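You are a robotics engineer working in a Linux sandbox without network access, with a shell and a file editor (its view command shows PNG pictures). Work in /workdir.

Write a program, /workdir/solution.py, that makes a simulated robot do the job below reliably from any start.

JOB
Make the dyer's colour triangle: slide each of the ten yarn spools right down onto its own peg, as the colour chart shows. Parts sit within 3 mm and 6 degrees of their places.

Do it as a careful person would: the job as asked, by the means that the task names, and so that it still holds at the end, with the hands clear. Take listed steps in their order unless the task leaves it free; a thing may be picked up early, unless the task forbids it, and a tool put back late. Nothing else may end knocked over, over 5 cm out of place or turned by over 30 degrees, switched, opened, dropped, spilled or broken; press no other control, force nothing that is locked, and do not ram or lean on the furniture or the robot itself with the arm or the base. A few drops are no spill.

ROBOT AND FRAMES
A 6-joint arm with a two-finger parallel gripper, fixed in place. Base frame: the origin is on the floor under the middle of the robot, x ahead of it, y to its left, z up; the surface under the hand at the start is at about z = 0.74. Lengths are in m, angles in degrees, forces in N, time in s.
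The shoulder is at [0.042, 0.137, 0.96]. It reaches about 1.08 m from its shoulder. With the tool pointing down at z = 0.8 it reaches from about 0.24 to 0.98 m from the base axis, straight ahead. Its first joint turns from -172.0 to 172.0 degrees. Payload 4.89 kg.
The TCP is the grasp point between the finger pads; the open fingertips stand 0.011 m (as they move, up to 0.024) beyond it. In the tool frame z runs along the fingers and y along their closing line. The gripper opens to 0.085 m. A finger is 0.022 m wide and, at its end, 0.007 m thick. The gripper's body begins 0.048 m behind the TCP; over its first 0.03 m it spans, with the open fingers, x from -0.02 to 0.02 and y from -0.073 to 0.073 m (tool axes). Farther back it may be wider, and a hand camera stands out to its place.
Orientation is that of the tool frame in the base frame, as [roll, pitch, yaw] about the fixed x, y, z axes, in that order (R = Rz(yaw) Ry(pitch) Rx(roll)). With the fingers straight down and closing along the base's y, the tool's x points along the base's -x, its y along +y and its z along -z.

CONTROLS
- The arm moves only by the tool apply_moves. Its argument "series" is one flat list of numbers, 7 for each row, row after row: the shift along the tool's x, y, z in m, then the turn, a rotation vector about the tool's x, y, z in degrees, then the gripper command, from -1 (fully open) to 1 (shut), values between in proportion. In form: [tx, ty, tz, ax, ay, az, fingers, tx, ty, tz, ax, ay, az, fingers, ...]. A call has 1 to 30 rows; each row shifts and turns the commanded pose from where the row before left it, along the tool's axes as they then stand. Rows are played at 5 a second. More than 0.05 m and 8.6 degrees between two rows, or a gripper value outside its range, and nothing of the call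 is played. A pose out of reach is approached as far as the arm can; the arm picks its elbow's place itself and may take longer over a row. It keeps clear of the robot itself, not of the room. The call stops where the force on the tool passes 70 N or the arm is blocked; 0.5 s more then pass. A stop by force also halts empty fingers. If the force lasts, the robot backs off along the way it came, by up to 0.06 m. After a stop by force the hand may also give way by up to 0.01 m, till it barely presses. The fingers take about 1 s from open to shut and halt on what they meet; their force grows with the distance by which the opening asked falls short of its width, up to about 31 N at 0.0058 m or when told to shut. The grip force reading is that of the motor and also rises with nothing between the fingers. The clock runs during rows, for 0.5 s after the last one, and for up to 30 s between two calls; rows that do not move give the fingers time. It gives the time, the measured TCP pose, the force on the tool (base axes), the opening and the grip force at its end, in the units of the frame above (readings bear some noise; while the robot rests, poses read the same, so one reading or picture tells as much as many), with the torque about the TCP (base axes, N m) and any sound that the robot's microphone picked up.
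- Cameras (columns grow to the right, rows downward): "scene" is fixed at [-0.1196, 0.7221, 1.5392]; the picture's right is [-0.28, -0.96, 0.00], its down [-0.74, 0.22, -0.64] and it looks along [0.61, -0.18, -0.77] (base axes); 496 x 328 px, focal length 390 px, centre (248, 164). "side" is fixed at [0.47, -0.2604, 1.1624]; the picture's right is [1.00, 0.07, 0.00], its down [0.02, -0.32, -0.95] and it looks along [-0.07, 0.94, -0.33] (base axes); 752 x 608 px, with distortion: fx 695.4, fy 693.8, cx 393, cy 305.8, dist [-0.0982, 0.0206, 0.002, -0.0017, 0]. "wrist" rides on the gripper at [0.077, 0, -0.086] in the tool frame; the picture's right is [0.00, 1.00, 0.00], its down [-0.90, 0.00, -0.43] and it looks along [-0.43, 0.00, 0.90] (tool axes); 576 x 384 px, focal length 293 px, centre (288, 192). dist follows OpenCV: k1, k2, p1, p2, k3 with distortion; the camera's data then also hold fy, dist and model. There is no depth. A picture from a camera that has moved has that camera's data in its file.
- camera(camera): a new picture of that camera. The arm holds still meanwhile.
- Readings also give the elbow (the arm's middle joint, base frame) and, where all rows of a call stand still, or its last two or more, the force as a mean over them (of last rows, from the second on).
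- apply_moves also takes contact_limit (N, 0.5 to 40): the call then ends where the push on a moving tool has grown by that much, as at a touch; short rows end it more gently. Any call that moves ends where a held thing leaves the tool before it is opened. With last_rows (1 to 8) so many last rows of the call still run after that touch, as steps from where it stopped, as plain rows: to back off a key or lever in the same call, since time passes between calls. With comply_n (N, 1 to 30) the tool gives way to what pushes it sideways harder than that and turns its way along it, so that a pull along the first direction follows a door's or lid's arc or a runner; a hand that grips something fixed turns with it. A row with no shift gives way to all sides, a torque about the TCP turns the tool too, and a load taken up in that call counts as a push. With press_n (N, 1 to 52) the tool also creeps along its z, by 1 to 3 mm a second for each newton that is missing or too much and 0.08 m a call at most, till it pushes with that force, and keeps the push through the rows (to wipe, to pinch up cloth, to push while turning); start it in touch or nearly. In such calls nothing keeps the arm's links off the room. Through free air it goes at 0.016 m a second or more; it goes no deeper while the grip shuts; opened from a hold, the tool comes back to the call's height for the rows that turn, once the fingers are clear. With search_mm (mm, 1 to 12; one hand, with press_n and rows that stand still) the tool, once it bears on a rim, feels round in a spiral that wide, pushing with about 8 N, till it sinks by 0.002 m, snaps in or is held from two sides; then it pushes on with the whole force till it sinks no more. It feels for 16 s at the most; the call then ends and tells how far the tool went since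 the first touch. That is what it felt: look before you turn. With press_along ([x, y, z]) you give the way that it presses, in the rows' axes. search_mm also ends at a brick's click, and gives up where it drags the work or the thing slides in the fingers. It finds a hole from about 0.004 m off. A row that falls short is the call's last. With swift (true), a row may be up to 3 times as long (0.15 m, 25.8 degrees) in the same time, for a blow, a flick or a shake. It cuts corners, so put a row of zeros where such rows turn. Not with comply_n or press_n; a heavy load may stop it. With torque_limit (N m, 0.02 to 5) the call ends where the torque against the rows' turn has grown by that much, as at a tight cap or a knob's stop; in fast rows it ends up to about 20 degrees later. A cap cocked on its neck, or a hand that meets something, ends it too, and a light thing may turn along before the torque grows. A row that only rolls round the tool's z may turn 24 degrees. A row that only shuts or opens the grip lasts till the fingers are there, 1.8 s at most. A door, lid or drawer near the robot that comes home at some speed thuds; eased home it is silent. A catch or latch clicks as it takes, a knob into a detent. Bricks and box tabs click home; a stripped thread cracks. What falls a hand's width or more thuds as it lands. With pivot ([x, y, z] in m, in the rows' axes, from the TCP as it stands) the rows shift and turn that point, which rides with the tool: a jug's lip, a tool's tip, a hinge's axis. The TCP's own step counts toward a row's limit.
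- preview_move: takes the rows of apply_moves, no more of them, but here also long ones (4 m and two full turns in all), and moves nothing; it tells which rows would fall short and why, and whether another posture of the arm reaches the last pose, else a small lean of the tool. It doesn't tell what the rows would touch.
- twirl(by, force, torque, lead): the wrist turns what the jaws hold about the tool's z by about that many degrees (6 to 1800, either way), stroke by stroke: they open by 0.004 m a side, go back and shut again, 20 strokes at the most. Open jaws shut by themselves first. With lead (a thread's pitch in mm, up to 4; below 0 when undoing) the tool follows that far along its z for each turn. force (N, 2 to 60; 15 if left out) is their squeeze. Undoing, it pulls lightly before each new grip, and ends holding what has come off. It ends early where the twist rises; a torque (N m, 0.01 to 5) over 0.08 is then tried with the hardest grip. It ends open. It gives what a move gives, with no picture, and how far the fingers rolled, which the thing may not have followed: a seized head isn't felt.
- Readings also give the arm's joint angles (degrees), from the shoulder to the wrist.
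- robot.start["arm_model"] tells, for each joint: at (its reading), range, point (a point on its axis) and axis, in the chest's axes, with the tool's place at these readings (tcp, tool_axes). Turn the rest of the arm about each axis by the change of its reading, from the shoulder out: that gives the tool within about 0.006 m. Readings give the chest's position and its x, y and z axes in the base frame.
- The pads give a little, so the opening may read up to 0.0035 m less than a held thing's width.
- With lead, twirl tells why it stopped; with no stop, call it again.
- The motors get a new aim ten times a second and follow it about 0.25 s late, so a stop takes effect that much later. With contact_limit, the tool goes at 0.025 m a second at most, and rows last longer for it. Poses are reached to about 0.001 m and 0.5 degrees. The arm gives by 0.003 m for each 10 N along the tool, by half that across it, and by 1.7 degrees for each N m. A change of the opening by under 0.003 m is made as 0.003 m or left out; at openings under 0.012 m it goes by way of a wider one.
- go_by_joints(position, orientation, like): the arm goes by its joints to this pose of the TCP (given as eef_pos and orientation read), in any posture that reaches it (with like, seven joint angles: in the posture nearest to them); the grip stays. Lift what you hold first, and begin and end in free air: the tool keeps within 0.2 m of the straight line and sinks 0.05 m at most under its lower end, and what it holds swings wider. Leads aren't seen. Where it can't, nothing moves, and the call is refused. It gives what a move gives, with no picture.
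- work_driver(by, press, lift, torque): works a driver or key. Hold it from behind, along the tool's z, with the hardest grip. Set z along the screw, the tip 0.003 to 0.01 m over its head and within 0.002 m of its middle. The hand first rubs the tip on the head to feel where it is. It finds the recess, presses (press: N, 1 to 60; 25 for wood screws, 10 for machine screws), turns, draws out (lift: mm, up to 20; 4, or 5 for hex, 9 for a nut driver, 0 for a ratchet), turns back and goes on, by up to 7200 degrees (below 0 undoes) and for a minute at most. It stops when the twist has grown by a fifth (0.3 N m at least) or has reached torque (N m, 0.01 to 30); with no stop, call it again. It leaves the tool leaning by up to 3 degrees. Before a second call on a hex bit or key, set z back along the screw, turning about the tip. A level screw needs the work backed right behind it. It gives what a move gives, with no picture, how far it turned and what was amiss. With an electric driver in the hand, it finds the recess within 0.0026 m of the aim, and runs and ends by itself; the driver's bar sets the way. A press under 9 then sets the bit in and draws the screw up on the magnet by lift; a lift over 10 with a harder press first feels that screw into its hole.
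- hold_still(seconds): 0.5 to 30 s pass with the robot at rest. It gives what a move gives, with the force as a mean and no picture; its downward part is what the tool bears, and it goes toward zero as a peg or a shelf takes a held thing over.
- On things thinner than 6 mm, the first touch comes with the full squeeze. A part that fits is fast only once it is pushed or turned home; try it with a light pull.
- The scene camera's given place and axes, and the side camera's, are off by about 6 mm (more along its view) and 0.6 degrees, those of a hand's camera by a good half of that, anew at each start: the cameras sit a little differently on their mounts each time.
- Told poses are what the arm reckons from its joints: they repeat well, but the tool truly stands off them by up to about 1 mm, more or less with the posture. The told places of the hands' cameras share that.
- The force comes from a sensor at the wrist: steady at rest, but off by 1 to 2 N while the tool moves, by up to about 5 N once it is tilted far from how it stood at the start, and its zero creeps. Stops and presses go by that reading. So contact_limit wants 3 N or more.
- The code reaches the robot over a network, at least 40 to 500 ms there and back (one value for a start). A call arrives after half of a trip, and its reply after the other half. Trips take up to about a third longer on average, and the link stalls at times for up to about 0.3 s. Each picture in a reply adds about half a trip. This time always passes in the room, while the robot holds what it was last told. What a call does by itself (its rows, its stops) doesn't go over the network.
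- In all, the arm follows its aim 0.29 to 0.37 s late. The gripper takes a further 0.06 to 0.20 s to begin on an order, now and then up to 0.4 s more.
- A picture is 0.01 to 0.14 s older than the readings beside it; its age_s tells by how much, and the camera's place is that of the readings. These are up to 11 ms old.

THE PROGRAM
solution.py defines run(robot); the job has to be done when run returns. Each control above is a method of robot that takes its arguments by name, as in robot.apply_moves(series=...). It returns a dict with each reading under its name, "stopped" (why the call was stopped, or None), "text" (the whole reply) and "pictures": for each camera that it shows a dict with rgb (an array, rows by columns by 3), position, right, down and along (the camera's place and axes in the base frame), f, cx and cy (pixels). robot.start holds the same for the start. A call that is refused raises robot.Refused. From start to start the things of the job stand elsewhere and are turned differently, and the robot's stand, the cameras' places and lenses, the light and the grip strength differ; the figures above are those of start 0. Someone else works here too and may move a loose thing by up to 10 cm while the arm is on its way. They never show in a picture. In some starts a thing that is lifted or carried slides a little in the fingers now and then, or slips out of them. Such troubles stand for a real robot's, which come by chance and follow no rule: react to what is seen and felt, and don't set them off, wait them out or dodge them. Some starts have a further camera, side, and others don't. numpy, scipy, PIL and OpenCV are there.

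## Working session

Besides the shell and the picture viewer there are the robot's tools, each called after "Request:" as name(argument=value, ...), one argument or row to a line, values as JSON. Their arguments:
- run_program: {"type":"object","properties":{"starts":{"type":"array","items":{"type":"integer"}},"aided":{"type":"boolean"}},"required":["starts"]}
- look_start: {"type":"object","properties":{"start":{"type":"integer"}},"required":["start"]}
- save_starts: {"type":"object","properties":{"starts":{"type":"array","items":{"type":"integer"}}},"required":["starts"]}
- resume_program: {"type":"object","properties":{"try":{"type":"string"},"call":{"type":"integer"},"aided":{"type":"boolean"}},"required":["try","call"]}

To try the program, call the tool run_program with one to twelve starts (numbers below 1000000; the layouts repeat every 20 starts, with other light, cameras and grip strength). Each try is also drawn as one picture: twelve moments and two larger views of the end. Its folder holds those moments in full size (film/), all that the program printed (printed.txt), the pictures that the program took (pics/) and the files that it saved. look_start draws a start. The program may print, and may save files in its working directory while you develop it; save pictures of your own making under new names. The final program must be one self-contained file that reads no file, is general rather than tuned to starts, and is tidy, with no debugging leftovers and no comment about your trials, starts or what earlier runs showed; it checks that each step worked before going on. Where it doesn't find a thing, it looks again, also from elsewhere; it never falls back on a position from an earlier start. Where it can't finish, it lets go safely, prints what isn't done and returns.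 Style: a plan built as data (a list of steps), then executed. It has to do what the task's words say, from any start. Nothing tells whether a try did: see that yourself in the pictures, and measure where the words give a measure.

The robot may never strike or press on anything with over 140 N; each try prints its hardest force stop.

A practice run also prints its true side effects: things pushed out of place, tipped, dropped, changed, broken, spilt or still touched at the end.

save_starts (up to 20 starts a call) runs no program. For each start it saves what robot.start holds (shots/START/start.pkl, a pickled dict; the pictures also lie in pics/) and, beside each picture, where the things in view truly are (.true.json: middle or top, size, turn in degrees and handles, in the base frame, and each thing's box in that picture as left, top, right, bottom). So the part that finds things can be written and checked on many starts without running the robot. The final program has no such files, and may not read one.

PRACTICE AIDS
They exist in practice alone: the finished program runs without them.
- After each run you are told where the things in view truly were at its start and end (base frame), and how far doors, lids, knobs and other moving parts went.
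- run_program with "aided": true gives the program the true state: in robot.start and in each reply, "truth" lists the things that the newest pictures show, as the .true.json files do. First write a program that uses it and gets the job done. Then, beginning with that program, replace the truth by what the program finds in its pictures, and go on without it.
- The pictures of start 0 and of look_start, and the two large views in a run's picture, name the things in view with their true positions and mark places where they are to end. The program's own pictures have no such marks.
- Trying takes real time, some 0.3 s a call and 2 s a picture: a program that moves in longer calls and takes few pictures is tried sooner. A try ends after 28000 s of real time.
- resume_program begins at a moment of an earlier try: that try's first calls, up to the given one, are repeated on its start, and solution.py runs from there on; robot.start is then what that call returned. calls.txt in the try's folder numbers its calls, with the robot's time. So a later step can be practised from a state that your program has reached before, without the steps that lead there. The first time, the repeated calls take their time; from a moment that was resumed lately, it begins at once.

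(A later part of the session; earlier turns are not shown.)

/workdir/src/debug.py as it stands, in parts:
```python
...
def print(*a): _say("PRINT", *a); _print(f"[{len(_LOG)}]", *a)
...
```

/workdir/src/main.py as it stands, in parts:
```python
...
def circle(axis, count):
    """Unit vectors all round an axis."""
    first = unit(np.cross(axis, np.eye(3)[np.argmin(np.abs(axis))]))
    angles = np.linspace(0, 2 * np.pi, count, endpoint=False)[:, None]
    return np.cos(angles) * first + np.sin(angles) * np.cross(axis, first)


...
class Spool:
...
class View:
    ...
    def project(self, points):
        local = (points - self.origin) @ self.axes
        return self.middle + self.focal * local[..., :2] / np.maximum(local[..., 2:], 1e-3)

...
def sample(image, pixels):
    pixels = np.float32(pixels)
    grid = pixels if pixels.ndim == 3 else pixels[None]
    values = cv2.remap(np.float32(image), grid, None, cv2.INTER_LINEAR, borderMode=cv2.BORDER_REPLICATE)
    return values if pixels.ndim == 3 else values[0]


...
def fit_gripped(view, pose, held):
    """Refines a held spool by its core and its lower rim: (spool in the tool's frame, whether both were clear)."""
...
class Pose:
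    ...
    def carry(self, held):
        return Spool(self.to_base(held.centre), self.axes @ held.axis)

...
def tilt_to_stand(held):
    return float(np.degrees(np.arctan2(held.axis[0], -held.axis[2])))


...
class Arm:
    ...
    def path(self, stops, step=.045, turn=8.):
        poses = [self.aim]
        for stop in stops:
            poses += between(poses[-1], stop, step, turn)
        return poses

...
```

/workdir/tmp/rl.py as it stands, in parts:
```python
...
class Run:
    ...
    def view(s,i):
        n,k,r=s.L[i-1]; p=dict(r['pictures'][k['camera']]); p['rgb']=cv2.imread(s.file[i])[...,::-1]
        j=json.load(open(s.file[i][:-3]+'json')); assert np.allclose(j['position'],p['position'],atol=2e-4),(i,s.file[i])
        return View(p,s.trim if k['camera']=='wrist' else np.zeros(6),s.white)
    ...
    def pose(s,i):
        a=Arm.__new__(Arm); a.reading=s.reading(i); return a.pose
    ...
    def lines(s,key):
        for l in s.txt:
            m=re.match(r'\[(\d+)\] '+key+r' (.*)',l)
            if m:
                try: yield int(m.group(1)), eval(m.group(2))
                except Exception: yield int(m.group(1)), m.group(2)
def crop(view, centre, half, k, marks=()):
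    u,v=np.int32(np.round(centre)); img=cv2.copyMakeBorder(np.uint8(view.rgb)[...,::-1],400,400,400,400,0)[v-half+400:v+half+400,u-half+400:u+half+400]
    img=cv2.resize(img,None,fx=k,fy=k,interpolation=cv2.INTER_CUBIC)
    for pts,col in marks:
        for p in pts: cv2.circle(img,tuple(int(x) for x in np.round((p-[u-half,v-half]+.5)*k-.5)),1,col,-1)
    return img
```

View /workdir/tmp/o.png

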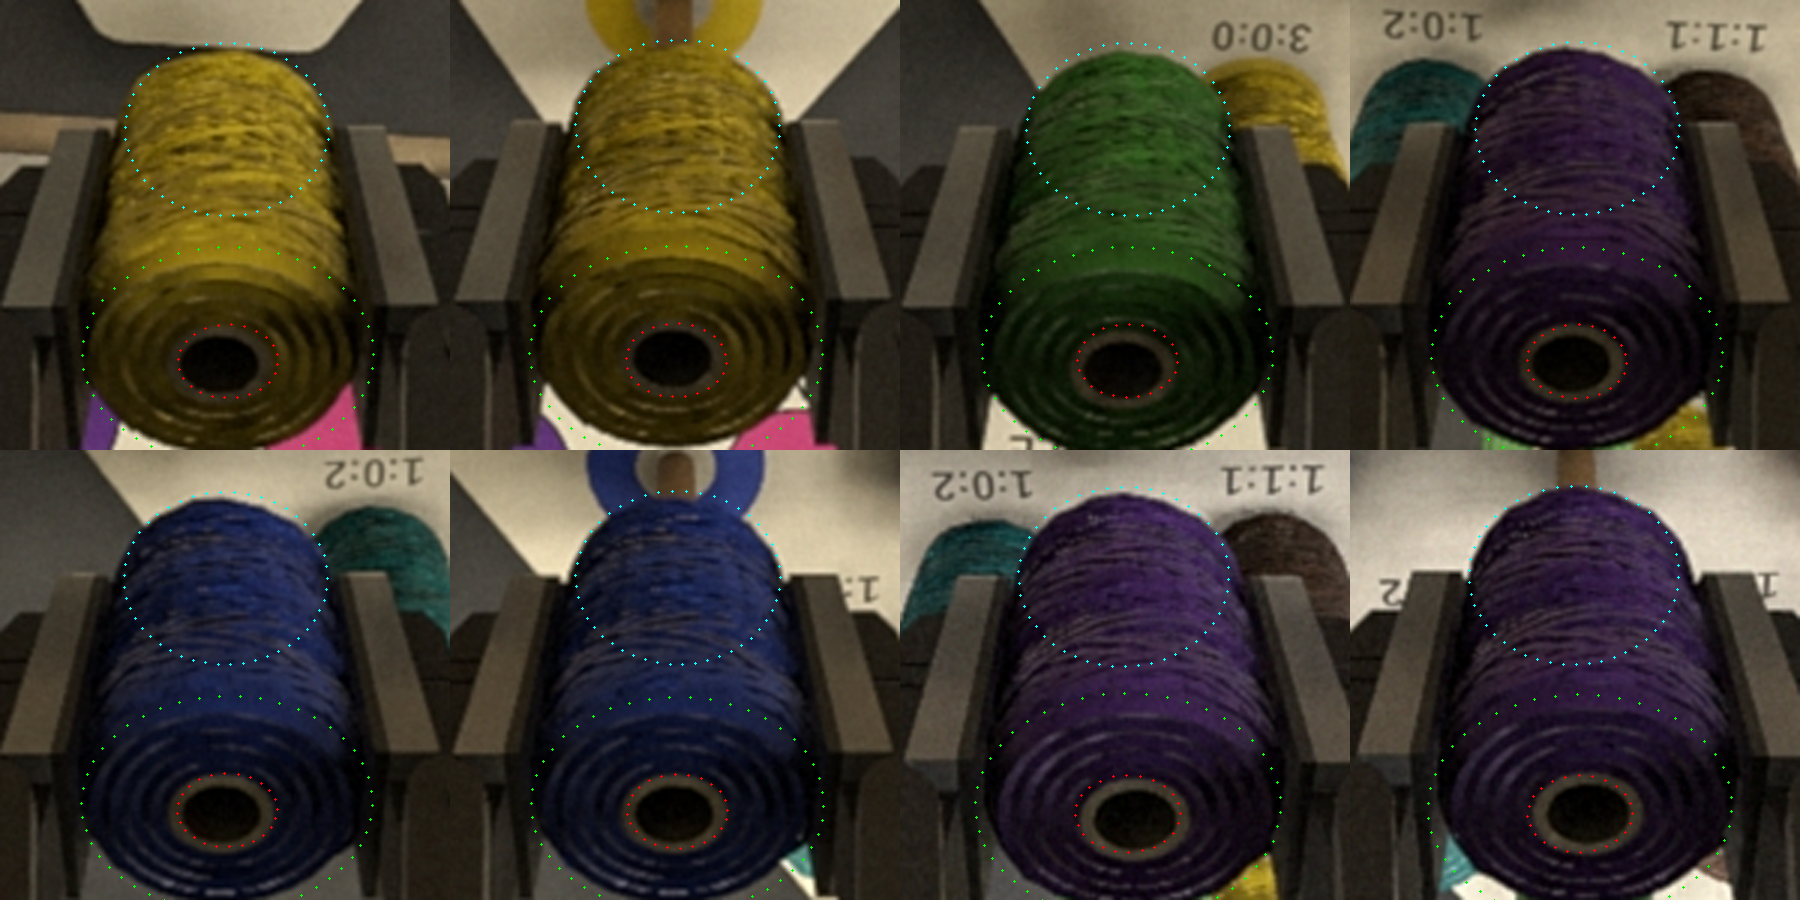

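```bash
cd /workdir; cat > tmp/h1.py <<'E'
import sys; sys.path.insert(0,'/workdir/tmp')
from rl import *
data=[]
for d,last in (('runs/007_start0',400),('runs/007_start3',262)):
    R=Run(d); takes=list(R.lines('take'))
    for i,t in R.lines('measure_held'):
        if i>last: break
        j,tk=[x for x in takes if x[0]<i][-1]
        data.append((d[-1],i,tk[0],R.view(i),R.pose(i),np.array(tk[1][0])/1000,t[3]))
for cr,er in ((.0055,.016),(.0053,.0148),(.0053,.0144),(.0052,.0148),(.0051,.0148)):
    M.CORE_RADIUS=cr; M.SPOOL_END_RADIUS=er
    out={}
    for s,i,c,v,p,h,t in data:
        if t is None or not isinstance(t,(tuple,list)): continue
        tr=np.array(t[0])/1000
        g,ok=fit_gripped(v,p,Spool(tr*[1,0,1],np.array([0,0,-1.])))
        out.setdefault((s,c),[]).append(np.r_[(g.centre-tr)*1000,tilt_to_stand(g),ok])
    print(cr,er)
    for k,v in out.items(): print('  ',k,len(v),np.round(np.mean(v,0),1),np.round(np.std(v,0),1))
E
python3 tmp/h1.py
```

```text
0.0055 0.016
   ('0', 'yellow') 5 [-3.8 -0.5  4.7 -3.6  1. ] [1.  0.3 0.6 0.6 0. ]
   ('0', 'gold') 4 [-4.3 -0.2  4.7 -3.   1. ] [0.2 0.2 0.5 0.1 0. ]
   ('0', 'green') 4 [-4.1 -0.5  4.5 -2.7  1. ] [0.3 0.2 0.2 0.1 0. ]
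   ('0', 'brown') 4 [-4.2 -0.1  4.8 -2.6  1. ] [0.2 0.1 0.2 0.3 0. ]
   ('0', 'teal') 4 [-3.9 -0.   4.5 -2.   1. ] [0.1 0.4 0.3 0.2 0. ]
   ('0', 'red') 3 [-3.8 -0.7  4.1 -2.6  1. ] [0.4 0.3 0.1 0.1 0. ]
   ('0', 'pink') 4 [-4.1 -0.4  4.2 -2.   1. ] [0.2 0.2 0.3 0.2 0. ]
   ('0', 'purple') 4 [-3.7 -0.6  3.9 -1.8  1. ] [0.2 0.2 0.3 0.1 0. ]
   ('0', 'blue') 9 [-3.  -0.3  2.9 -0.8  1. ] [0.3 0.4 0.2 0.1 0. ]
   ('3', 'yellow') 4 [-3.7  1.   5.6 -3.4  1. ] [0.6 0.4 0.3 0.5 0. ]
   ('3', 'green') 4 [-3.   1.2  5.  -2.6  1. ] [0.3 0.2 0.2 0.1 0. ]
   ('3', 'orange') 4 [-3.9  1.3  4.9 -2.6  1. ] [0.3 0.4 0.2 0.2 0. ]
   ('3', 'teal') 4 [-3.3  0.9  4.7 -1.8  1. ] [0.4 0.3 0.2 0.1 0. ]
   ('3', 'brown') 4 [-3.2  1.   4.2 -2.3  1. ] [0.2 0.3 0.2 0.1 0. ]
   ('3', 'red') 4 [-3.9  0.8  4.6 -2.5  1. ] [0.3 0.4 0.3 0.1 0. ]
   ('3', 'blue') 2 [-2.5  1.2  3.5 -1.6  1. ] [0.8 0.  0.5 0.  0. ]
   ('3', 'pink') 4 [-3.1  1.   4.5 -2.   1. ] [0.2 0.3 0.3 0.2 0. ]
   ('3', 'purple') 10 [-2.9  1.1  3.7 -1.9  1. ] [0.3 0.2 0.3 0.2 0. ]
0.0053 0.0148
   ('0', 'yellow') 5 [-1.1 -0.4  2.2 -3.5  0.8] [0.8 0.3 0.5 0.5 0.4]
   ('0', 'gold') 4 [-1.7 -0.2  2.4 -2.9  1. ] [0.2 0.2 0.5 0.1 0. ]
   ('0', 'green') 4 [-1.5 -0.5  2.  -2.5  1. ] [0.3 0.2 0.2 0.1 0. ]
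   ('0', 'brown') 4 [-1.6 -0.   2.3 -2.4  1. ] [0.2 0.1 0.2 0.3 0. ]
   ('0', 'teal') 4 [-1.3  0.   2.  -1.8  1. ] [0.1 0.4 0.3 0.2 0. ]
   ('0', 'red') 3 [-1.2 -0.7  1.7 -2.5  1. ] [0.3 0.3 0.2 0.1 0. ]
   ('0', 'pink') 4 [-1.4 -0.4  1.7 -1.8  1. ] [0.3 0.2 0.4 0.2 0. ]
   ('0', 'purple') 4 [-1.1 -0.5  1.5 -1.7  1. ] [0.2 0.2 0.3 0.1 0. ]
   ('0', 'blue') 9 [-0.4 -0.3  0.4 -0.7  1. ] [0.3 0.4 0.2 0.1 0. ]
   ('3', 'yellow') 4 [-1.2  0.9  3.1 -3.2  0.8] [0.6 0.4 0.3 0.5 0.4]
   ('3', 'green') 4 [-0.5  1.1  2.6 -2.4  1. ] [0.4 0.3 0.2 0.  0. ]
   ('3', 'orange') 4 [-1.4  1.2  2.5 -2.5  1. ] [0.3 0.3 0.2 0.2 0. ]
   ('3', 'teal') 4 [-0.8  0.8  2.3 -1.7  1. ] [0.4 0.3 0.2 0.1 0. ]
   ('3', 'brown') 4 [-0.7  0.9  1.8 -2.2  1. ] [0.2 0.3 0.2 0.1 0. ]
   ('3', 'red') 4 [-1.3  0.7  2.1 -2.4  1. ] [0.3 0.4 0.3 0.1 0. ]
   ('3', 'blue') 2 [ 0.   1.1  1.  -1.5  1. ] [0.8 0.  0.5 0.  0. ]
   ('3', 'pink') 4 [-0.6  0.9  2.  -1.9  1. ] [0.3 0.3 0.3 0.2 0. ]
   ('3', 'purple') 10 [-0.4  1.1  1.3 -1.8  1. ] [0.3 0.2 0.3 0.2 0. ]
0.0053 0.0144
   ('0', 'yellow') 5 [-0.7 -0.4  1.9 -3.9  0.8] [0.7 0.3 0.4 0.5 0.4]
   ('0', 'gold') 4 [-1.2 -0.2  2.1 -3.2  1. ] [0.2 0.2 0.5 0.1 0. ]
   ('0', 'green') 4 [-1.  -0.5  1.7 -2.9  1. ] [0.3 0.2 0.2 0.1 0. ]
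   ('0', 'brown') 4 [-1.1 -0.   2.  -2.8  1. ] [0.2 0.1 0.2 0.3 0. ]
   ('0', 'teal') 4 [-0.8  0.   1.7 -2.2  1. ] [0.1 0.4 0.3 0.2 0. ]
   ('0', 'red') 3 [-0.7 -0.7  1.4 -2.8  1. ] [0.3 0.4 0.2 0.1 0. ]
   ('0', 'pink') 4 [-1.  -0.4  1.4 -2.2  1. ] [0.3 0.2 0.3 0.2 0. ]
   ('0', 'purple') 4 [-0.7 -0.5  1.2 -2.   1. ] [0.2 0.2 0.3 0.  0. ]
   ('0', 'blue') 9 [ 0.1 -0.3  0.1 -1.   1. ] [0.3 0.4 0.3 0.2 0. ]
   ('3', 'yellow') 4 [-0.9  0.9  3.  -3.5  0.5] [0.5 0.4 0.3 0.4 0.5]
   ('3', 'green') 4 [-0.1  1.1  2.3 -2.8  1. ] [0.4 0.3 0.1 0.  0. ]
   ('3', 'orange') 4 [-0.9  1.2  2.2 -2.9  1. ] [0.3 0.4 0.2 0.2 0. ]
   ('3', 'teal') 4 [-0.3  0.8  1.9 -2.   1. ] [0.4 0.3 0.2 0.2 0. ]
   ('3', 'brown') 4 [-0.3  0.9  1.5 -2.6  1. ] [0.2 0.3 0.2 0.1 0. ]
   ('3', 'red') 4 [-0.8  0.7  1.8 -2.8  1. ] [0.3 0.4 0.3 0.1 0. ]
   ('3', 'blue') 2 [ 0.5  1.1  0.8 -1.8  1. ] [0.8 0.  0.5 0.  0. ]
   ('3', 'pink') 4 [-0.1  0.8  1.7 -2.3  1. ] [0.2 0.3 0.3 0.2 0. ]
   ('3', 'purple') 10 [ 0.   1.   1.  -2.2  1. ] [0.4 0.2 0.3 0.2 0. ]
0.0052 0.0148
   ('0', 'yellow') 5 [-0.6 -0.4  1.4 -2.8  0.8] [0.8 0.3 0.4 0.5 0.4]
   ('0', 'gold') 4 [-1.1 -0.2  1.7 -2.2  1. ] [0.2 0.2 0.5 0.1 0. ]
   ('0', 'green') 4 [-0.9 -0.5  1.3 -1.8  1. ] [0.3 0.2 0.2 0.1 0. ]
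   ('0', 'brown') 4 [-1.  -0.   1.6 -1.7  1. ] [0.2 0.1 0.3 0.3 0. ]
   ('0', 'teal') 4 [-0.7  0.   1.2 -1.1  1. ] [0.1 0.4 0.3 0.2 0. ]
   ('0', 'red') 3 [-0.6 -0.7  0.9 -1.8  1. ] [0.3 0.3 0.1 0.1 0. ]
   ('0', 'pink') 4 [-0.9 -0.4  0.9 -1.2  1. ] [0.3 0.2 0.3 0.2 0. ]
   ('0', 'purple') 4 [-0.5 -0.5  0.6 -0.9  1. ] [0.2 0.2 0.3 0.1 0. ]
   ('0', 'blue') 9 [ 0.2 -0.3 -0.4 -0.   1. ] [0.3 0.4 0.3 0.2 0. ]
   ('3', 'yellow') 4 [-0.6  0.9  2.4 -2.5  0.5] [0.6 0.4 0.3 0.5 0.5]
   ('3', 'green') 4 [ 0.   1.   1.9 -1.8  1. ] [0.3 0.2 0.2 0.  0. ]
   ('3', 'orange') 4 [-0.8  1.1  1.8 -1.9  1. ] [0.3 0.3 0.2 0.2 0. ]
   ('3', 'teal') 4 [-0.2  0.8  1.4 -1.   1. ] [0.4 0.3 0.2 0.1 0. ]
   ('3', 'brown') 4 [-0.1  0.8  1.  -1.5  1. ] [0.2 0.3 0.2 0.1 0. ]
   ('3', 'red') 4 [-0.7  0.7  1.4 -1.7  1. ] [0.3 0.4 0.3 0.1 0. ]
   ('3', 'blue') 2 [ 0.6  1.1  0.3 -0.8  1. ] [0.8 0.  0.5 0.  0. ]
   ('3', 'pink') 4 [-0.   0.8  1.2 -1.2  1. ] [0.2 0.3 0.3 0.2 0. ]
   ('3', 'purple') 10 [ 0.1  1.   0.5 -1.1  1. ] [0.4 0.2 0.3 0.2 0. ]
0.0051 0.0148
   ('0', 'yellow') 5 [ 0.1 -0.4  0.6 -2.1  0.8] [0.8 0.3 0.4 0.5 0.4]
   ('0', 'gold') 4 [-0.6 -0.2  0.9 -1.5  1. ] [0.3 0.2 0.5 0.1 0. ]
   ('0', 'green') 4 [-0.3 -0.5  0.4 -1.1  1. ] [0.4 0.2 0.1 0.1 0. ]
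   ('0', 'brown') 4 [-0.4  0.   0.8 -1.1  1. ] [0.2 0.1 0.3 0.3 0. ]
   ('0', 'teal') 4 [-0.1  0.1  0.4 -0.5  1. ] [0.1 0.4 0.3 0.2 0. ]
   ('0', 'red') 3 [-0.1 -0.7  0.1 -1.1  1. ] [0.4 0.4 0.1 0.1 0. ]
   ('0', 'pink') 4 [-0.3 -0.3  0.1 -0.5  1. ] [0.3 0.2 0.3 0.2 0. ]
   ('0', 'purple') 4 [ 0.2 -0.5 -0.2 -0.2  1. ] [0.2 0.2 0.3 0.1 0. ]
   ('0', 'blue') 9 [ 0.8 -0.3 -1.2  0.7  1. ] [0.3 0.4 0.2 0.2 0. ]
   ('3', 'yellow') 4 [-0.   0.9  1.6 -1.8  0.5] [0.5 0.4 0.2 0.6 0.5]
   ('3', 'green') 4 [ 0.5  1.   1.2 -1.1  1. ] [0.3 0.2 0.2 0.1 0. ]
   ('3', 'orange') 4 [-0.2  1.1  0.9 -1.2  1. ] [0.4 0.3 0.3 0.1 0. ]
   ('3', 'teal') 4 [ 0.3  0.7  0.8 -0.4  1. ] [0.3 0.3 0.2 0.1 0. ]
   ('3', 'brown') 4 [ 0.5  0.8  0.2 -0.8  1. ] [0.2 0.3 0.2 0.1 0. ]
   ('3', 'red') 4 [-0.2  0.7  0.6 -1.1  1. ] [0.3 0.4 0.2 0.1 0. ]
   ('3', 'blue') 2 [ 1.2  1.  -0.6 -0.1  1. ] [0.7 0.  0.5 0.  0. ]
   ('3', 'pink') 4 [ 0.6  0.8  0.4 -0.5  1. ] [0.2 0.3 0.3 0.2 0. ]
   ('3', 'purple') 10 [ 0.7  1.  -0.3 -0.4  1. ] [0.4 0.2 0.3 0.2 0. ]
```

```bash
cd /workdir; python3 - <<'E'
import sys; sys.path.insert(0,'/workdir/tmp')
from rl import *
for d in ('runs/007_start0','runs/007_start3'):
    R=Run(d); takes=list(R.lines('take')); print(d,len(takes))
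    for (j,tk),(j2,_) in zip(takes,takes[1:]+[(99999,0)]):
        ms=[t[3] for i,t in R.lines('measure_held') if j<i<j2 and isinstance(t,tuple) and t[3]]
        if ms:
            a=np.array([m[0] for m in ms]); print(j,tk[0],tk[1],len(ms),a[0],a.min(0),a.max(0),[m[1] for m in ms][:12])
        else: print(j,tk)
    print([l[:110] for l in R.txt if 'left' in l and 'STOP' in l or 'missed' in l])
E
```

```text
runs/007_start0 69
43 yellow ([0.1, -0.0, 11.9], 0.1) 5 [ 0.7 -0.5 10.8] [ 0.6 -0.5 10.8] [ 1.  -0.  12.1] [0, 4, 3, 5, 3]
71 ('gold', ([-0.3, 0.0, 12.5], -0.1), 0.0339, 92.0)
94 gold ([-0.2, -0.0, 11.5], 0.3) 4 [ 0.4 -0.6  6.6] [ 0.3 -0.6  6.6] [0.8 0.1 8.2] [1, 3, 3, 3]
120 green ([0.1, -0.0, 11.6], -0.0) 4 [ 0.9  0.  10.6] [ 0.4 -0.2 10.3] [ 0.9  0.1 10.9] [0, 3, 3, 3]
235 brown ([0.4, -0.0, 12.3], -0.1) 4 [ 1.  -0.5 10. ] [ 0.7 -0.5  9.2] [ 1.4  0.1 10. ] [0, 3, 2, 2]
261 teal ([0.3, 0.0, 12.1], -0.0) 4 [ 0.9 -0.  12.1] [ 0.5 -0.3 11.1] [ 1.   0.1 12.1] [0, 2, 2, 2]
287 red ([0.0, -0.0, 10.9], -0.2) 3 [ 1.   0.6 10. ] [ 0.4 -0.4 10. ] [ 1.3  0.6 10.3] [1, 2, 2]
313 pink ([-0.3, -0.0, 11.5], -0.0) 4 [ 0.2 -0.3 10.9] [ 0.1 -0.4 10.9] [ 0.5 -0.  11.8] [0, 2, 2, 2]
339 purple ([0.2, 0.0, 11.8], -0.1) 4 [ 0.9 -0.3 11.4] [ 0.5 -0.5 10.6] [ 1.   0.4 11.5] [0, 1, 2, 2]
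365 blue ([-0.1, -0.0, 11.7], -0.0) 9 [ 0.9 -0.3 11. ] [ 0.4 -0.7 10.5] [ 1.3  0.6 11.1] [0, 1, 1, 1, 1, 0, 1, 1, 1]
409 blue ([0.7, -0.0, 12.1], -0.0) 10 [ 0.8  0.1 11.3] [ 0.7 -0.3 10.8] [ 1.5  0.5 11.6] [0, 1, 1, 1, 1, 1, 1, 1, 2, 1]
453 blue ([-0.2, 0.0, 12.1], -0.1) 8 [ 0.3 -0.3 11.3] [-0.1 -0.3  5.4] [ 1.1  0.5 11.3] [0, 1, 0, 1, 1, 1, 1, 1]
497 blue ([0.3, -0.0, 12.1], 0.1) 10 [ 0.3 -0.2 11.5] [ 0.3 -0.2 10.8] [ 1.3  0.8 12.3] [0, 1, 1, 1, 2, 1, 1, 1, 1, 1]
541 blue ([0.2, -0.0, 12.3], 0.1) 9 [ 1.  -0.1 11.7] [ 0.2 -0.6 11.4] [ 1.2  0.3 12. ] [0, 1, 1, 1, 1, 1, 1, 1, 1]
588 blue ([0.5, 0.0, 11.9], -0.0) 10 [ 1.2  0.3 11.6] [ 0.9 -0.3 10.7] [ 2.   0.5 11.7] [0, 1, 1, 1, 1, 1, 1, 1, 1, 1]
632 blue ([-0.5, -0.0, 11.9], 0.1) 9 [ 0.5 -0.5 11.5] [-0.2 -0.7 11. ] [ 0.7  0.5 11.7] [0, 1, 1, 1, 1, 1, 1, 1, 1]
676 blue ([-0.2, -0.0, 11.7], 0.1) 10 [ 0.1 -0.6 11.2] [-0.4 -0.6 10.4] [ 0.9  0.6 11.6] [0, 1, 1, 1, 1, 1, 1, 1, 1, 1]
720 blue ([0.3, -0.0, 11.7], -0.0) 10 [ 0.4  0.1 11.4] [ 0.4 -0.6 10.6] [ 2.4  0.6 11.9] [0, 0, 1, 1, 1, 1, 1, 1, 1, 1]
764 blue ([0.1, -0.0, 12.1], -0.1) 10 [ 0.4  0.6 11.9] [-0.  -0.4 11.2] [ 1.2  1.  12.3] [0, 1, 1, 1, 1, 1, 1, 1, 1, 1]
811 blue ([0.5, -0.0, 11.6], -0.0) 10 [ 1.1  0.  11.3] [ 0.8 -0.8 10.8] [ 2.1  0.2 11.7] [0, 1, 2, 2, 1, 1, 1, 1, 1, 1]
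855 blue ([-0.6, -0.0, 11.9], -0.1) 10 [ 0.5  0.3 11.5] [-0.2 -0.6 10.6] [ 0.5  0.5 11.7] [0, 1, 1, 1, 1, 1, 1, 1, 1, 1]
899 blue ([0.3, -0.0, 11.9], 0.1) 10 [ 2.  -0.3 11.2] [ 1.4 -0.4 10.9] [ 2.4  0.4 11.9] [0, 1, 1, 1, 1, 1, 1, 1, 1, 1]
943 blue ([0.1, -0.0, 12.0], -0.1) 10 [ 1.1 -0.3 11.5] [ 0.1 -0.4 10.8] [ 1.2  0.2 11.8] [0, 1, 1, 1, 1, 1, 1, 1, 1, 1]
987 blue ([-0.5, -0.0, 12.0], -0.0) 10 [ 0.1 -0.9 11.5] [-0.6 -0.9 11.2] [ 0.6  0.6 12.2] [0, 1, 2, 1, 1, 1, 1, 1, 1, 1]
1034 blue ([0.6, -0.0, 11.7], -0.1) 9 [ 2.  -0.1 10.7] [ 0.3 -0.4 10.3] [ 2.   0.8 11.5] [0, 2, 1, 1, 1, 1, 1, 2, 1]
1078 blue ([0.4, 0.0, 12.0], 0.1) 10 [ 1.4  0.1 11.6] [ 0.5 -0.3 11. ] [ 1.4  0.8 12.3] [0, 1, 1, 1, 1, 1, 1, 1, 2, 1]
1122 blue ([0.3, 0.0, 12.2], -0.1) 10 [ 0.5  0.  11.5] [ 0.5 -0.3 11.1] [ 1.3  0.4 11.6] [0, 1, 1, 1, 1, 1, 1, 1, 1, 1]
1166 blue ([-0.1, 0.0, 11.9], 0.1) 10 [ 0.3  0.4 11.4] [-0.4 -0.5 10.9] [ 0.9  0.4 11.8] [0, 1, 1, 1, 1, 1, 1, 1, 1, 1]
1210 blue ([-0.2, -0.0, 11.8], -0.0) 10 [0.3 0.1 8.6] [ 0.3 -0.4  8. ] [1.  0.4 9. ] [1, 1, 1, 1, 1, 1, 1, 1, 1, 1]
1358 blue ([0.4, -0.0, 11.6], 0.1) 10 [ 1.4  0.  11.2] [ 0.7 -0.3 10.1] [ 1.6  0.8 11.3] [0, 1, 1, 1, 1, 1, 1, 1, 1, 1]
1402 blue ([0.1, -0.0, 11.7], -0.0) 9 [ 1.3 -0.1 11.6] [ 0.7 -0.3  4. ] [ 1.7  0.4 11.6] [0, 1, 1, 1, 1, 2, 1, 1, 1]
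1446 blue ([0.5, 0.0, 11.9], -0.0) 9 [ 1.1 -0.1 11.5] [ 0.5 -0.7 11.1] [ 1.3  0.2 12.3] [0, 1, 2, 1, 1, 2, 1, 1, 1]
1490 blue ([0.4, -0.0, 12.2], 0.1) 10 [ 1.  -0.5 11.5] [ 0.  -0.5 11. ] [ 1.3  0.3 12. ] [0, 1, 1, 1, 2, 1, 2, 1, 1, 1]
1534 blue ([0.3, -0.0, 12.1], 0.1) 10 [ 1.2 -0.4 11.5] [ 0.3 -0.4  7.4] [ 1.4  0.8 11.5] [0, 1, 2, 2, 1, 1, 1, 1, 1, 1]
1581 blue ([-0.2, -0.0, 12.0], -0.0) 10 [ 0.3 -0.4 11.6] [-0.7 -0.6 10.8] [ 0.4  0.7 11.9] [0, 1, 1, 1, 1, 1, 1, 1, 1, 1]
1625 blue ([-0.1, -0.0, 11.9], -0.0) 10 [ 0.  -0.1 11.6] [-0.4 -0.4 10.5] [ 0.7  0.2 11.6] [0, 1, 1, 1, 1, 1, 1, 1, 1, 1]
1669 blue ([0.2, 0.0, 12.4], 0.2) 10 [ 0.9 -0.  11.8] [ 0.4 -0.5  9.2] [ 1.5  0.5 12.2] [0, 1, 1, 1, 1, 1, 1, 1, 1, 1]
1713 blue ([0.7, -0.0, 11.8], 0.1) 10 [ 1.6 -0.  11.5] [ 0.8 -0.8 10.7] [ 1.6  0.7 11.9] [0, 1, 1, 1, 1, 1, 1, 1, 1, 1]
1757 blue ([0.6, -0.0, 12.6], -0.0) 10 [ 1.4  0.5 11.6] [ 1.3 -0.4  8.3] [ 2.1  0.8 12.3] [1, 1, 1, 2, 1, 1, 1, 1, 1, 1]
1804 blue ([0.2, 0.0, 12.2], -0.0) 10 [ 0.8 -0.3 11.9] [ 0.4 -0.7 10.8] [ 1.4  0.6 12.3] [0, 1, 1, 1, 1, 1, 1, 1, 1, 1]
1848 blue ([-0.6, -0.0, 12.4], -0.1) 10 [ 0.2  0.5 11.7] [-0.4 -0.5 11.4] [ 0.6  0.5 12.2] [0, 1, 1, 1, 1, 1, 1, 1, 1, 1]
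1892 blue ([0.2, 0.0, 12.2], 0.2) 10 [ 0.7  0.1 11.6] [ 0.5 -0.3 11.2] [ 1.1  0.5 12.2] [0, 1, 2, 1, 1, 1, 1, 1, 1, 1]
1936 blue ([0.5, -0.0, 12.1], 0.1) 9 [ 0.9  0.5 11.8] [ 0.9 -0.2 11.2] [ 1.6  0.5 12. ] [0, 1, 2, 1, 2, 1, 1, 2, 1]
1980 blue ([0.1, -0.0, 11.7], -0.1) 10 [ 1.1  0.3 11.1] [ 0.4 -0.5 10.5] [ 1.3  0.5 11.5] [0, 1, 1, 1, 1, 1, 1, 1, 1, 1]
2027 blue ([0.1, -0.0, 12.1], -0.0) 10 [ 1.1 -0.2 11.3] [ 0.3 -0.4 10.6] [ 1.1  0.2 11.9] [0, 1, 1, 0, 2, 1, 1, 1, 1, 1]
2071 blue ([-0.2, 0.0, 11.6], 0.1) 10 [-0.1  0.2 11.7] [-0.2 -0.4 10.8] [ 0.5  0.3 11.9] [0, 1, 1, 1, 1, 1, 1, 1, 1, 1]
2115 blue ([0.5, -0.0, 12.1], -0.0) 10 [ 1.5  0.  10.9] [ 0.7 -0.3 10.7] [ 2.   0.2 11.6] [0, 1, 2, 1, 1, 1, 1, 1, 1, 1]
2159 blue ([0.0, -0.0, 12.1], -0.0) 10 [ 0.6 -0.1 11.2] [-0.  -0.4 10.7] [ 1.1  0.9 12. ] [0, 1, 1, 1, 1, 1, 1, 1, 1, 1]
2203 blue ([0.0, 0.0, 12.3], -0.0) 9 [ 0.7 -0.2 11.6] [ 0.7 -0.4  9.1] [ 1.   0.8 12.3] [0, 1, 1, 1, 1, 1, 1, 1, 1]
2351 blue ([0.3, -0.0, 11.9], -0.0) 10 [ 1.3 -0.3 11.1] [ 0.9 -0.3 10.6] [ 1.7  0.4 11.7] [0, 1, 1, 1, 1, 1, 1, 1, 1, 1]
2395 blue ([0.2, -0.0, 12.1], -0.0) 10 [ 0.5 -0.5 11.9] [-0.2 -0.5 11. ] [ 0.9  0.4 12.1] [0, 1, 1, 1, 1, 1, 1, 1, 1, 1]
2439 blue ([0.4, 0.0, 12.0], 0.1) 10 [ 0.7  0.4 11.5] [ 0.4 -0.6 11. ] [ 1.7  0.5 12. ] [0, 1, 1, 1, 2, 1, 1, 1, 1, 1]
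2483 blue ([-0.0, 0.0, 12.4], -0.1) 10 [ 1.   0.1 12.1] [ 0.1 -0.5 11. ] [ 1.3  0.4 12.4] [0, 1, 1, 1, 1, 1, 1, 1, 1, 1]
2527 blue ([-0.4, -0.0, 11.8], -0.0) 10 [ 0.5 -0.2 11.4] [-0.4 -0.4 10.8] [ 0.7  0.6 11.6] [0, 1, 1, 1, 1, 1, 1, 1, 1, 1]
2574 blue ([-0.3, -0.0, 12.1], -0.0) 10 [ 0.3 -0.2 11.3] [-0.1 -0.8 11.1] [ 0.7  0.2 11.9] [0, 1, 1, 1, 1, 1, 1, 1, 1, 1]
2618 blue ([0.2, -0.0, 12.4], -0.0) 9 [ 0.6  0.3 12. ] [ 0.4 -0.8 11.2] [ 1.2  0.5 12.3] [0, 1, 1, 1, 1, 1, 1, 1, 1]
2662 blue ([-0.0, -0.0, 11.8], 0.1) 10 [0.9 0.4 7.7] [ 0.2 -0.7  6.8] [0.9 0.5 8.2] [1, 1, 1, 0, 1, 1, 1, 1, 1, 0]
2706 blue ([0.3, -0.0, 11.4], -0.1) 10 [ 1.3  0.4 11.1] [ 0.4 -0.5 10. ] [ 1.3  0.6 11.1] [0, 1, 1, 1, 1, 0, 1, 1, 1, 1]
2750 blue ([0.3, -0.0, 11.6], 0.1) 10 [ 0.6  0.  11.3] [ 0.2 -0.3 10.1] [ 1.3  0.5 11.7] [0, 1, 1, 1, 1, 1, 1, 1, 1, 1]
2797 blue ([0.4, -0.0, 12.1], 0.1) 10 [ 1.8 -0.  11.6] [ 0.6 -0.4 11.2] [ 1.8  0.5 12.4] [0, 1, 1, 1, 1, 1, 1, 1, 1, 1]
2841 blue ([0.1, -0.0, 12.5], 0.1) 10 [ 0.5  0.3 12. ] [-0.2 -0.4 11.3] [ 1.3  0.5 12.4] [0, 1, 2, 1, 2, 1, 2, 1, 1, 1]
2885 blue ([-0.0, -0.0, 12.2], 0.1) 9 [ 0.6  0.7 11. ] [ 0.1 -0.3  8.4] [ 1.1  0.7 11.6] [0, 1, 1, 1, 2, 1, 1, 1, 1]
2929 blue ([0.1, -0.0, 12.2], 0.1) 10 [ 0.7 -0.1 12. ] [ 0.5 -0.7 11.2] [ 1.1  0.4 12.2] [0, 1, 1, 1, 1, 1, 1, 1, 1, 1]
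2973 blue ([-0.1, -0.0, 12.1], -0.0) 10 [ 0.6  0.  10.9] [-0.4  0.  10.9] [ 1.   0.5 12.1] [0, 1, 1, 1, 1, 1, 1, 1, 2, 1]
3020 blue ([0.0, -0.0, 11.8], 0.1) 9 [ 0.8  0.1 11.4] [ 0.6 -0.5 10.5] [ 1.2  0.8 11.4] [0, 1, 1, 1, 1, 1, 1, 1, 1]
3064 blue ([0.4, -0.0, 12.3], -0.1) 10 [ 1.3 -0.2 11. ] [ 0.7 -0.3 10.9] [ 1.9  0.5 12. ] [0, 1, 1, 1, 1, 1, 1, 1, 1, 1]
3108 blue ([-0.3, -0.0, 11.7], -0.1) 10 [ 0.2  0.5 10.8] [ 0.2 -0.6 10.4] [ 0.7  0.7 11.7] [0, 0, 1, 0, 1, 1, 1, 1, 1, 1]
3152 blue ([0.7, -0.0, 11.9], -0.0) 10 [ 1.6  0.4 11.7] [ 0.5 -1.  11. ] [ 1.9  0.4 12.1] [0, 1, 1, 1, 2, 2, 2, 1, 1, 1]
3196 blue ([0.3, -0.0, 12.0], 0.1) 10 [ 1.3 -0.3 12. ] [ 0.2 -0.5 11.2] [ 1.3  0.7 12. ] [0, 1, 1, 1, 1, 1, 1, 1, 1, 1]
['[31] PRINT place yellow: the fingers missed the yellow spool', '[73] STOP stopped in row 4: the held thing left the tool; the commanded pose is now the measured one [0.3068, ', '[298] STOP stopped in row 2: the held thing left the tool; the commanded pose is now the measured one [0.3759,']
runs/007_start3 65
27 yellow ([0.3, -0.0, 11.7], -0.1) 4 [-0.4 -0.8 10.7] [-0.4 -0.8 10.4] [ 0.1  0.1 10.7] [0, 4, 4, 3]
53 green ([-0.1, -0.0, 11.2], -0.1) 4 [ 0.1 -0.5 10.1] [-0.3 -0.5  9.7] [ 0.7 -0.  10.1] [0, 2, 2, 3]
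79 orange ([-0.3, -0.0, 11.8], -0.0) 4 [ 0.3 -0.3 10.9] [-0.4 -0.6 10.9] [ 0.3  0.  11.4] [0, 2, 3, 3]
105 teal ([0.1, -0.0, 12.8], -0.1) 4 [ 0.5  0.4 12.4] [ 0.2 -0.1 12. ] [ 1.3  0.4 12.4] [0, 2, 2, 2]
131 brown ([-0.2, -0.0, 11.1], 0.1) 4 [-0.8 -0.4 10.2] [-0.8 -0.4 10.2] [ 0.2  0.3 11. ] [0, 3, 3, 3]
157 red ([-0.2, -0.0, 12.5], -0.0) 4 [-0.3 -0.1 11.5] [-0.7 -0.6 11.5] [ 0.3 -0.1 11.8] [1, 2, 3, 3]
183 blue ([-0.3, -0.0, 12.5], -0.2) 2 [ 0.  -0.1 11.8] [-0.7 -0.2 11.8] [ 0.  -0.1 12.1] [1, 1]
202 pink ([-0.9, -0.0, 12.4], -0.0) 4 [-1.  -0.4 11.5] [-1.1 -0.6 11.5] [-0.3 -0.  12.5] [0, 2, 2, 2]
228 purple ([0.4, -0.0, 11.9], -0.1) 10 [ 0.4 -0.7 10.7] [-0.2 -0.7 10.6] [ 1.2  0.1 11.6] [0, 2, 2, 2, 2, 1, 2, 2, 2, 2]
272 purple ([-0.2, -0.0, 11.9], 0.1) 10 [-0.6  0.  10.6] [-0.7 -0.5 10.3] [ 0.3  0.2 11.4] [0, 2, 2, 2, 2, 2, 2, 2, 1, 1]
316 purple ([0.4, -0.0, 12.6], 0.2) 10 [ 0.2 -0.3 11.4] [-0.  -0.9 11.1] [ 1.5  0.2 12.1] [1, 2, 2, 2, 2, 2, 2, 2, 2, 1]
360 purple ([0.3, -0.0, 12.0], 0.2) 10 [ 0.2 -0.6 10.5] [ 0.  -1.  10.5] [ 0.8  0.3 11.5] [0, 2, 1, 2, 2, 2, 2, 2, 1, 2]
404 purple ([0.5, -0.0, 12.3], 0.1) 10 [ 0.6 -0.6 10.9] [ 0.2 -0.7 10.7] [ 1.2  0.1 12. ] [1, 2, 2, 2, 1, 2, 2, 2, 2, 2]
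451 purple ([-0.0, 0.0, 11.9], -0.2) 10 [ 0.2  0.3 10. ] [ 0.  -0.7 10. ] [ 0.6  0.3 11.1] [0, 1, 1, 1, 2, 2, 2, 2, 2, 1]
495 purple ([-0.1, -0.0, 12.0], 0.1) 10 [-0.2  0.  11.5] [-0.5 -1.  10.8] [ 0.   0.3 11.7] [0, 2, 2, 2, 2, 2, 2, 2, 2, 2]
539 purple ([0.2, 0.0, 12.3], 0.2) 10 [ 0.6 -0.2 11.3] [-0.4 -0.7 10.8] [ 0.7  0.3 11.7] [0, 2, 2, 2, 2, 2, 2, 2, 2, 2]
583 purple ([-0.1, -0.0, 12.3], -0.1) 10 [ 0.3 -0.1 10.5] [-0.2 -1.  10.5] [ 0.6  0.2 11.5] [0, 2, 2, 2, 2, 2, 2, 2, 2, 2]
627 purple ([-0.1, 0.0, 11.8], -0.1) 10 [-0.5 -0.7 11. ] [-0.6 -0.7 10. ] [ 0.1  0.1 11. ] [0, 1, 2, 1, 2, 2, 1, 1, 1, 1]
688 purple ([0.3, -0.0, 12.0], -0.1) 10 [ 0.  -0.6 10.3] [-0.3 -0.7 10.1] [ 0.5  0.3 11.1] [0, 2, 2, 2, 2, 2, 2, 2, 2, 2]
732 purple ([0.2, 0.0, 11.7], 0.2) 10 [-0.4 -0.4 10.6] [-0.5 -0.7 10.4] [ 0.7  0.4 11.3] [0, 2, 3, 2, 2, 2, 2, 2, 2, 2]
776 purple ([-0.1, 0.0, 12.2], -0.0) 10 [-1.  -0.8 10.6] [-1.  -0.8 10.6] [ 0.1  0.3 11.6] [0, 2, 2, 2, 2, 2, 2, 2, 3, 2]
820 purple ([0.1, -0.0, 12.2], -0.1) 10 [-0.6 -0.2 11.4] [-0.6 -0.8 10.9] [ 0.7  0.4 12.1] [0, 2, 2, 2, 2, 2, 2, 2, 2, 2]
864 purple ([0.0, -0.0, 12.0], -0.0) 10 [-0.1 -0.4 11.1] [-0.2 -0.6 10.6] [ 0.3  0.4 11.4] [0, 2, 2, 2, 2, 2, 2, 2, 2, 2]
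914 ('gold', ([-8.2, 0.0, 12.6], -37.2), 0.0341, 991.0)
928 gold ([-0.2, -0.0, 11.7], -0.0) 4 [ 0.8 -0.3 10.4] [ 0.6 -0.3 10.2] [ 1.3  0.6 10.6] [1, 3, 4, 3]
969 purple ([-0.3, -0.0, 11.3], -0.0) 10 [-1.  -0.1 10.3] [-1.  -0.4 10.1] [-0.1  0.2 10.7] [0, 2, 2, 2, 2, 2, 2, 2, 2, 2]
1013 purple ([-0.1, -0.0, 11.6], 0.2) 10 [ 0.   0.1 10.7] [-0.5 -0.6 10.2] [ 0.4  0.4 11. ] [1, 2, 2, 2, 2, 2, 1, 2, 2, 2]
1057 purple ([-0.4, -0.0, 12.1], -0.0) 10 [-0.8 -0.5 10.8] [-0.8 -0.6 10.6] [ 0.3  0.1 11.3] [0, 2, 2, 2, 2, 2, 2, 2, 2, 2]
1101 purple ([-0.1, 0.0, 12.4], -0.1) 10 [-0.4  0.  11.3] [-0.5 -0.5 11.1] [ 0.6  0.4 12.1] [0, 2, 2, 2, 2, 2, 2, 2, 2, 2]
1145 purple ([-0.2, -0.0, 12.0], 0.1) 10 [ 0.  -0.4 10.6] [-0.5 -0.6 10.5] [ 0.5  0.1 11.4] [0, 2, 2, 2, 2, 2, 2, 2, 2, 1]
1192 purple ([-0.8, -0.0, 10.9], 0.1) 10 [-0.2 -0.3  9.8] [-0.5 -0.8  9.1] [ 0.2  0.  10.4] [0, 2, 2, 2, 2, 2, 2, 2, 2, 2]
1236 purple ([0.1, -0.0, 11.8], 0.2) 10 [ 0.1 -0.4 10.5] [-0.4 -0.6 10.2] [ 0.3  0.3 11.1] [0, 2, 2, 2, 2, 2, 2, 2, 2, 1]
1280 purple ([0.1, -0.0, 11.6], 0.1) 10 [-0.3  0.  10.2] [-0.5 -0.8 10.2] [ 0.4  0.  11.4] [0, 2, 2, 2, 2, 2, 2, 2, 2, 2]
1324 purple ([0.3, -0.0, 11.8], 0.1) 10 [ 0.  -0.5 11.4] [-0.4 -0.8 10.7] [ 0.6  0.2 11.4] [0, 3, 2, 2, 2, 2, 3, 2, 2, 2]
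1368 purple ([0.0, 0.0, 11.8], -0.1) 10 [-0.1 -0.3 11.4] [-0.8 -0.7 10.7] [ 0.6  0.3 11.4] [0, 2, 2, 2, 2, 2, 2, 2, 2, 2]
1415 purple ([0.3, -0.0, 11.6], -0.0) 10 [ 0.5  0.1 10.4] [-0.1 -1.2 10. ] [ 0.6  0.2 11. ] [0, 2, 2, 2, 2, 2, 2, 2, 1, 2]
1459 purple ([0.2, 0.0, 12.4], 0.1) 10 [ 1.  -0.1 11.1] [ 0.1 -0.7 10.6] [ 1.1  0.4 11.9] [1, 2, 2, 2, 2, 2, 2, 2, 2, 2]
1503 purple ([0.5, -0.0, 11.9], 0.1) 10 [ 0.9  0.2 11.4] [ 0.2 -0.8 10.7] [ 1.2  0.2 11.9] [0, 2, 2, 2, 2, 2, 2, 2, 2, 2]
1547 purple ([0.1, -0.0, 11.9], 0.1) 10 [ 0.2 -0.2 10.8] [-0.4 -0.7 10.6] [ 0.3  0.1 11.3] [0, 2, 2, 2, 2, 2, 2, 2, 2, 2]
1591 purple ([-0.2, -0.0, 12.5], -0.0) 10 [ 0.5 -0.8 11.7] [-0.6 -0.8 11. ] [ 0.5  0.2 12. ] [0, 2, 2, 2, 2, 2, 2, 2, 2, 2]
1638 purple ([-0.3, -0.0, 11.9], -0.1) 10 [ 0.3 -0.4 10.6] [-0.4 -0.8 10.4] [ 0.4  0.2 11.2] [0, 2, 2, 2, 2, 2, 2, 1, 2, 2]
1682 purple ([-0.1, -0.0, 11.9], 0.1) 10 [ 0.  -0.4 10.6] [-0.6 -0.6 10.3] [ 0.4  0.3 11.3] [0, 3, 3, 2, 3, 3, 3, 2, 2, 2]
1726 purple ([-0.1, -0.0, 11.7], -0.0) 10 [-0.6 -0.2 10. ] [-0.9 -0.6 10. ] [ 0.3  0.  11.3] [0, 2, 2, 2, 2, 2, 2, 2, 2, 2]
1770 purple ([0.1, -0.0, 11.9], -0.0) 10 [ 0.4 -0.1 10.5] [-0.1 -0.5 10.5] [ 0.6  0.4 11.4] [0, 2, 2, 2, 3, 2, 2, 2, 3, 2]
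1814 purple ([-0.1, -0.0, 11.9], -0.1) 10 [-1.1 -0.4 10.7] [-1.1 -0.6 10.7] [ 0.   0.2 11.8] [0, 2, 2, 2, 2, 2, 2, 2, 2, 2]
1873 purple ([-0.4, -0.0, 12.4], -0.1) 10 [-0.7 -0.5 11. ] [-0.8 -0.8 10.9] [ 0.2 -0.2 11.8] [0, 2, 2, 2, 2, 2, 2, 2, 2, 2]
1917 purple ([-0.0, 0.0, 12.5], -0.1) 10 [-0.2 -0.2 10.9] [-0.5 -1.4 10.9] [ 0.4  0.1 11.9] [1, 2, 2, 2, 2, 2, 2, 2, 2, 2]
1961 purple ([-0.1, -0.0, 12.5], 0.2) 10 [-0.4 -0.4 11.5] [-0.7 -0.6 11. ] [ 0.3  0.3 11.9] [0, 2, 2, 2, 2, 2, 2, 2, 2, 2]
2005 purple ([0.3, -0.0, 11.8], 0.1) 10 [-0.2 -0.2 10.4] [-0.3 -0.5 10.4] [ 0.9  0.3 11.2] [0, 3, 2, 2, 3, 2, 3, 2, 3, 2]
2049 purple ([0.1, 0.0, 12.1], 0.1) 10 [-0.3 -0.1 11. ] [-0.7 -0.3 10.6] [ 0.7  0.4 11.7] [0, 2, 2, 2, 2, 2, 2, 2, 2, 2]
2096 purple ([-0.0, -0.0, 11.8], -0.0) 10 [ 0.2 -0.5 11.3] [ 0.2 -0.7 10.6] [ 0.7  0.2 11.3] [0, 2, 2, 2, 3, 2, 2, 2, 3, 2]
2140 purple ([0.1, 0.0, 12.4], 0.1) 10 [-0.1 -0.7 11.6] [-0.3 -0.8 10.8] [ 0.7  0.3 12.4] [0, 2, 2, 2, 2, 2, 2, 1, 2, 1]
2184 purple ([0.0, -0.0, 12.0], 0.2) 10 [ 0.4 -0.4 11.2] [-0.1 -0.6 10.5] [ 0.7  0.2 11.6] [0, 2, 2, 2, 2, 2, 2, 2, 2, 2]
2228 purple ([-0.3, 0.0, 12.1], -0.0) 10 [-0.3 -0.7 11. ] [-0.5 -0.8 10.9] [ 0.5  0.  11.8] [0, 2, 2, 2, 2, 2, 2, 2, 2, 2]
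2272 purple ([-0.0, -0.0, 12.0], 0.1) 10 [-0.7 -0.1 10.7] [-0.7 -0.7 10.2] [ 0.5  0.3 11.5] [1, 2, 2, 2, 2, 2, 2, 2, 3, 2]
2319 purple ([-0.4, 0.0, 12.0], -0.1) 10 [-0.2 -0.6 11.5] [-1.  -0.9 10.2] [-0.1 -0.2 11.5] [0, 1, 2, 2, 2, 2, 2, 1, 2, 2]
2363 purple ([-0.1, 0.0, 12.1], -0.0) 10 [ 0.5 -0.2 11.1] [-0.8 -0.8 10.6] [ 0.5 -0.2 11.6] [0, 2, 2, 2, 3, 2, 2, 2, 2, 2]
2407 purple ([-0.0, -0.0, 11.9], 0.1) 10 [ 0.2  0.2 10.8] [-0.3 -0.5 10.4] [ 0.7  0.2 11.4] [0, 2, 2, 2, 2, 2, 2, 2, 3, 2]
2451 purple ([0.2, -0.0, 11.6], 0.2) 10 [-0.3 -0.2 10.9] [-0.4 -0.7 10.2] [ 0.8  0.3 11.4] [0, 3, 2, 2, 2, 2, 2, 2, 3, 2]
2495 purple ([-0.3, -0.0, 12.0], 0.1) 10 [ 0.1 -0.2 11.4] [-0.4 -0.9 10.4] [ 0.3  0.  12. ] [0, 2, 2, 2, 2, 2, 2, 2, 3, 2]
2542 purple ([0.2, -0.0, 12.2], 0.1) 10 [ 0.2 -0.6 10.5] [-0.1 -0.9 10.2] [ 0.6  0.2 11.5] [0, 3, 3, 2, 2, 2, 2, 2, 2, 2]
2586 purple ([-0.6, -0.0, 11.9], -0.1) 10 [ 0.2 -0.1 10.9] [-0.6 -0.8 10.7] [ 0.2  0.2 11.4] [0, 2, 2, 2, 2, 2, 2, 2, 2, 2]
2630 purple ([-0.4, 0.0, 12.0], 0.1) 10 [-0.4 -0.8 11.5] [-0.4 -0.8 10.6] [ 0.6  0.1 11.6] [0, 2, 2, 2, 2, 2, 2, 2, 2, 2]
2674 purple ([0.0, -0.0, 12.1], -0.0) 10 [ 0.3 -0.1 10.9] [-0.3 -0.8 10.5] [ 0.5  0.1 11.6] [0, 2, 2, 2, 2, 2, 2, 2, 2, 2]
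2718 purple ([0.1, -0.0, 11.9], -0.2) 10 [ 0.3 -0.4 11.4] [-0.7 -0.5 10.4] [ 0.5  0.4 11.4] [0, 2, 2, 2, 2, 2, 2, 2, 2, 2]
['[676] PRINT place purple: the fingers missed the purple spool']
```

```bash
cd /workdir; python3 - <<'E'
import sys; sys.path.insert(0,'/workdir/tmp')
from rl import *
ims=[]
for d,calls in (('runs/007_start0',(46,123,342,368)),('runs/007_start3',(40,231))):
    R=Run(d)
    cs=[i for i,t in R.lines('measure_held')]
    for i in calls:
        i=min(cs,key=lambda c:abs(c-i))
        v=R.view(i); p=R.pose(i); h=Spool(np.array([0.0003,0,.0117]),np.array([0,0,-1.])); s=p.carry(h)
        c=v.project(s.top)
        ims.append(np.vstack([np.uint8(np.clip(crop(v,c,25,6)*2.5,0,255))]))
        g,_=fit_gripped(v,p,h); s=p.carry(g)
        rr=np.arange(.002,.009,.0004)
        for ch,name in ((v.pale,'pale'),(v.rgb.max(2),'max')):
            print(name,i,[int(sample(ch,v.project(s.top+circle(s.axis,48)*r)).mean()) for r in rr])
print(np.round(rr*1000,1))
cv2.imwrite('tmp/o.png',np.hstack(ims))
E
```

```text
pale 46 [1, 2, 2, 1, 1, 0, 4, 17, 27, 27, 22, 15, 8, 5, 5, 7, 8, 8]
max 46 [5, 5, 5, 6, 6, 7, 15, 33, 46, 49, 48, 45, 43, 43, 45, 47, 47, 46]
pale 123 [2, 2, 2, 2, 2, 1, 6, 19, 27, 27, 23, 14, 7, 4, 5, 9, 12, 11]
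max 123 [6, 6, 6, 7, 7, 8, 17, 35, 46, 46, 41, 30, 23, 21, 23, 26, 29, 27]
pale 342 [1, 1, 1, 1, 1, 1, 7, 22, 29, 30, 27, 17, 9, 7, 10, 15, 16, 11]
max 342 [5, 5, 5, 5, 5, 7, 19, 39, 48, 48, 41, 26, 16, 15, 19, 23, 24, 19]
pale 368 [2, 2, 2, 2, 1, 2, 14, 29, 35, 36, 30, 17, 9, 9, 13, 17, 14, 10]
max 368 [6, 6, 7, 8, 8, 11, 29, 49, 55, 52, 37, 24, 21, 24, 27, 30, 27, 24]
pale 39 [2, 3, 2, 3, 3, 3, 6, 25, 41, 41, 35, 25, 15, 9, 8, 11, 12, 13]
max 39 [7, 7, 8, 9, 9, 9, 16, 41, 60, 63, 61, 59, 56, 54, 56, 58, 58, 58]
pale 231 [3, 3, 3, 4, 4, 3, 14, 38, 46, 46, 40, 24, 12, 10, 13, 16, 18, 15]
max 231 [8, 9, 9, 10, 10, 11, 28, 56, 66, 64, 53, 33, 23, 24, 26, 29, 30, 29]
[2.  2.4 2.8 3.2 3.6 4.  4.4 4.8 5.2 5.6 6.  6.4 6.8 7.2 7.6 8.  8.4 8.8]
```

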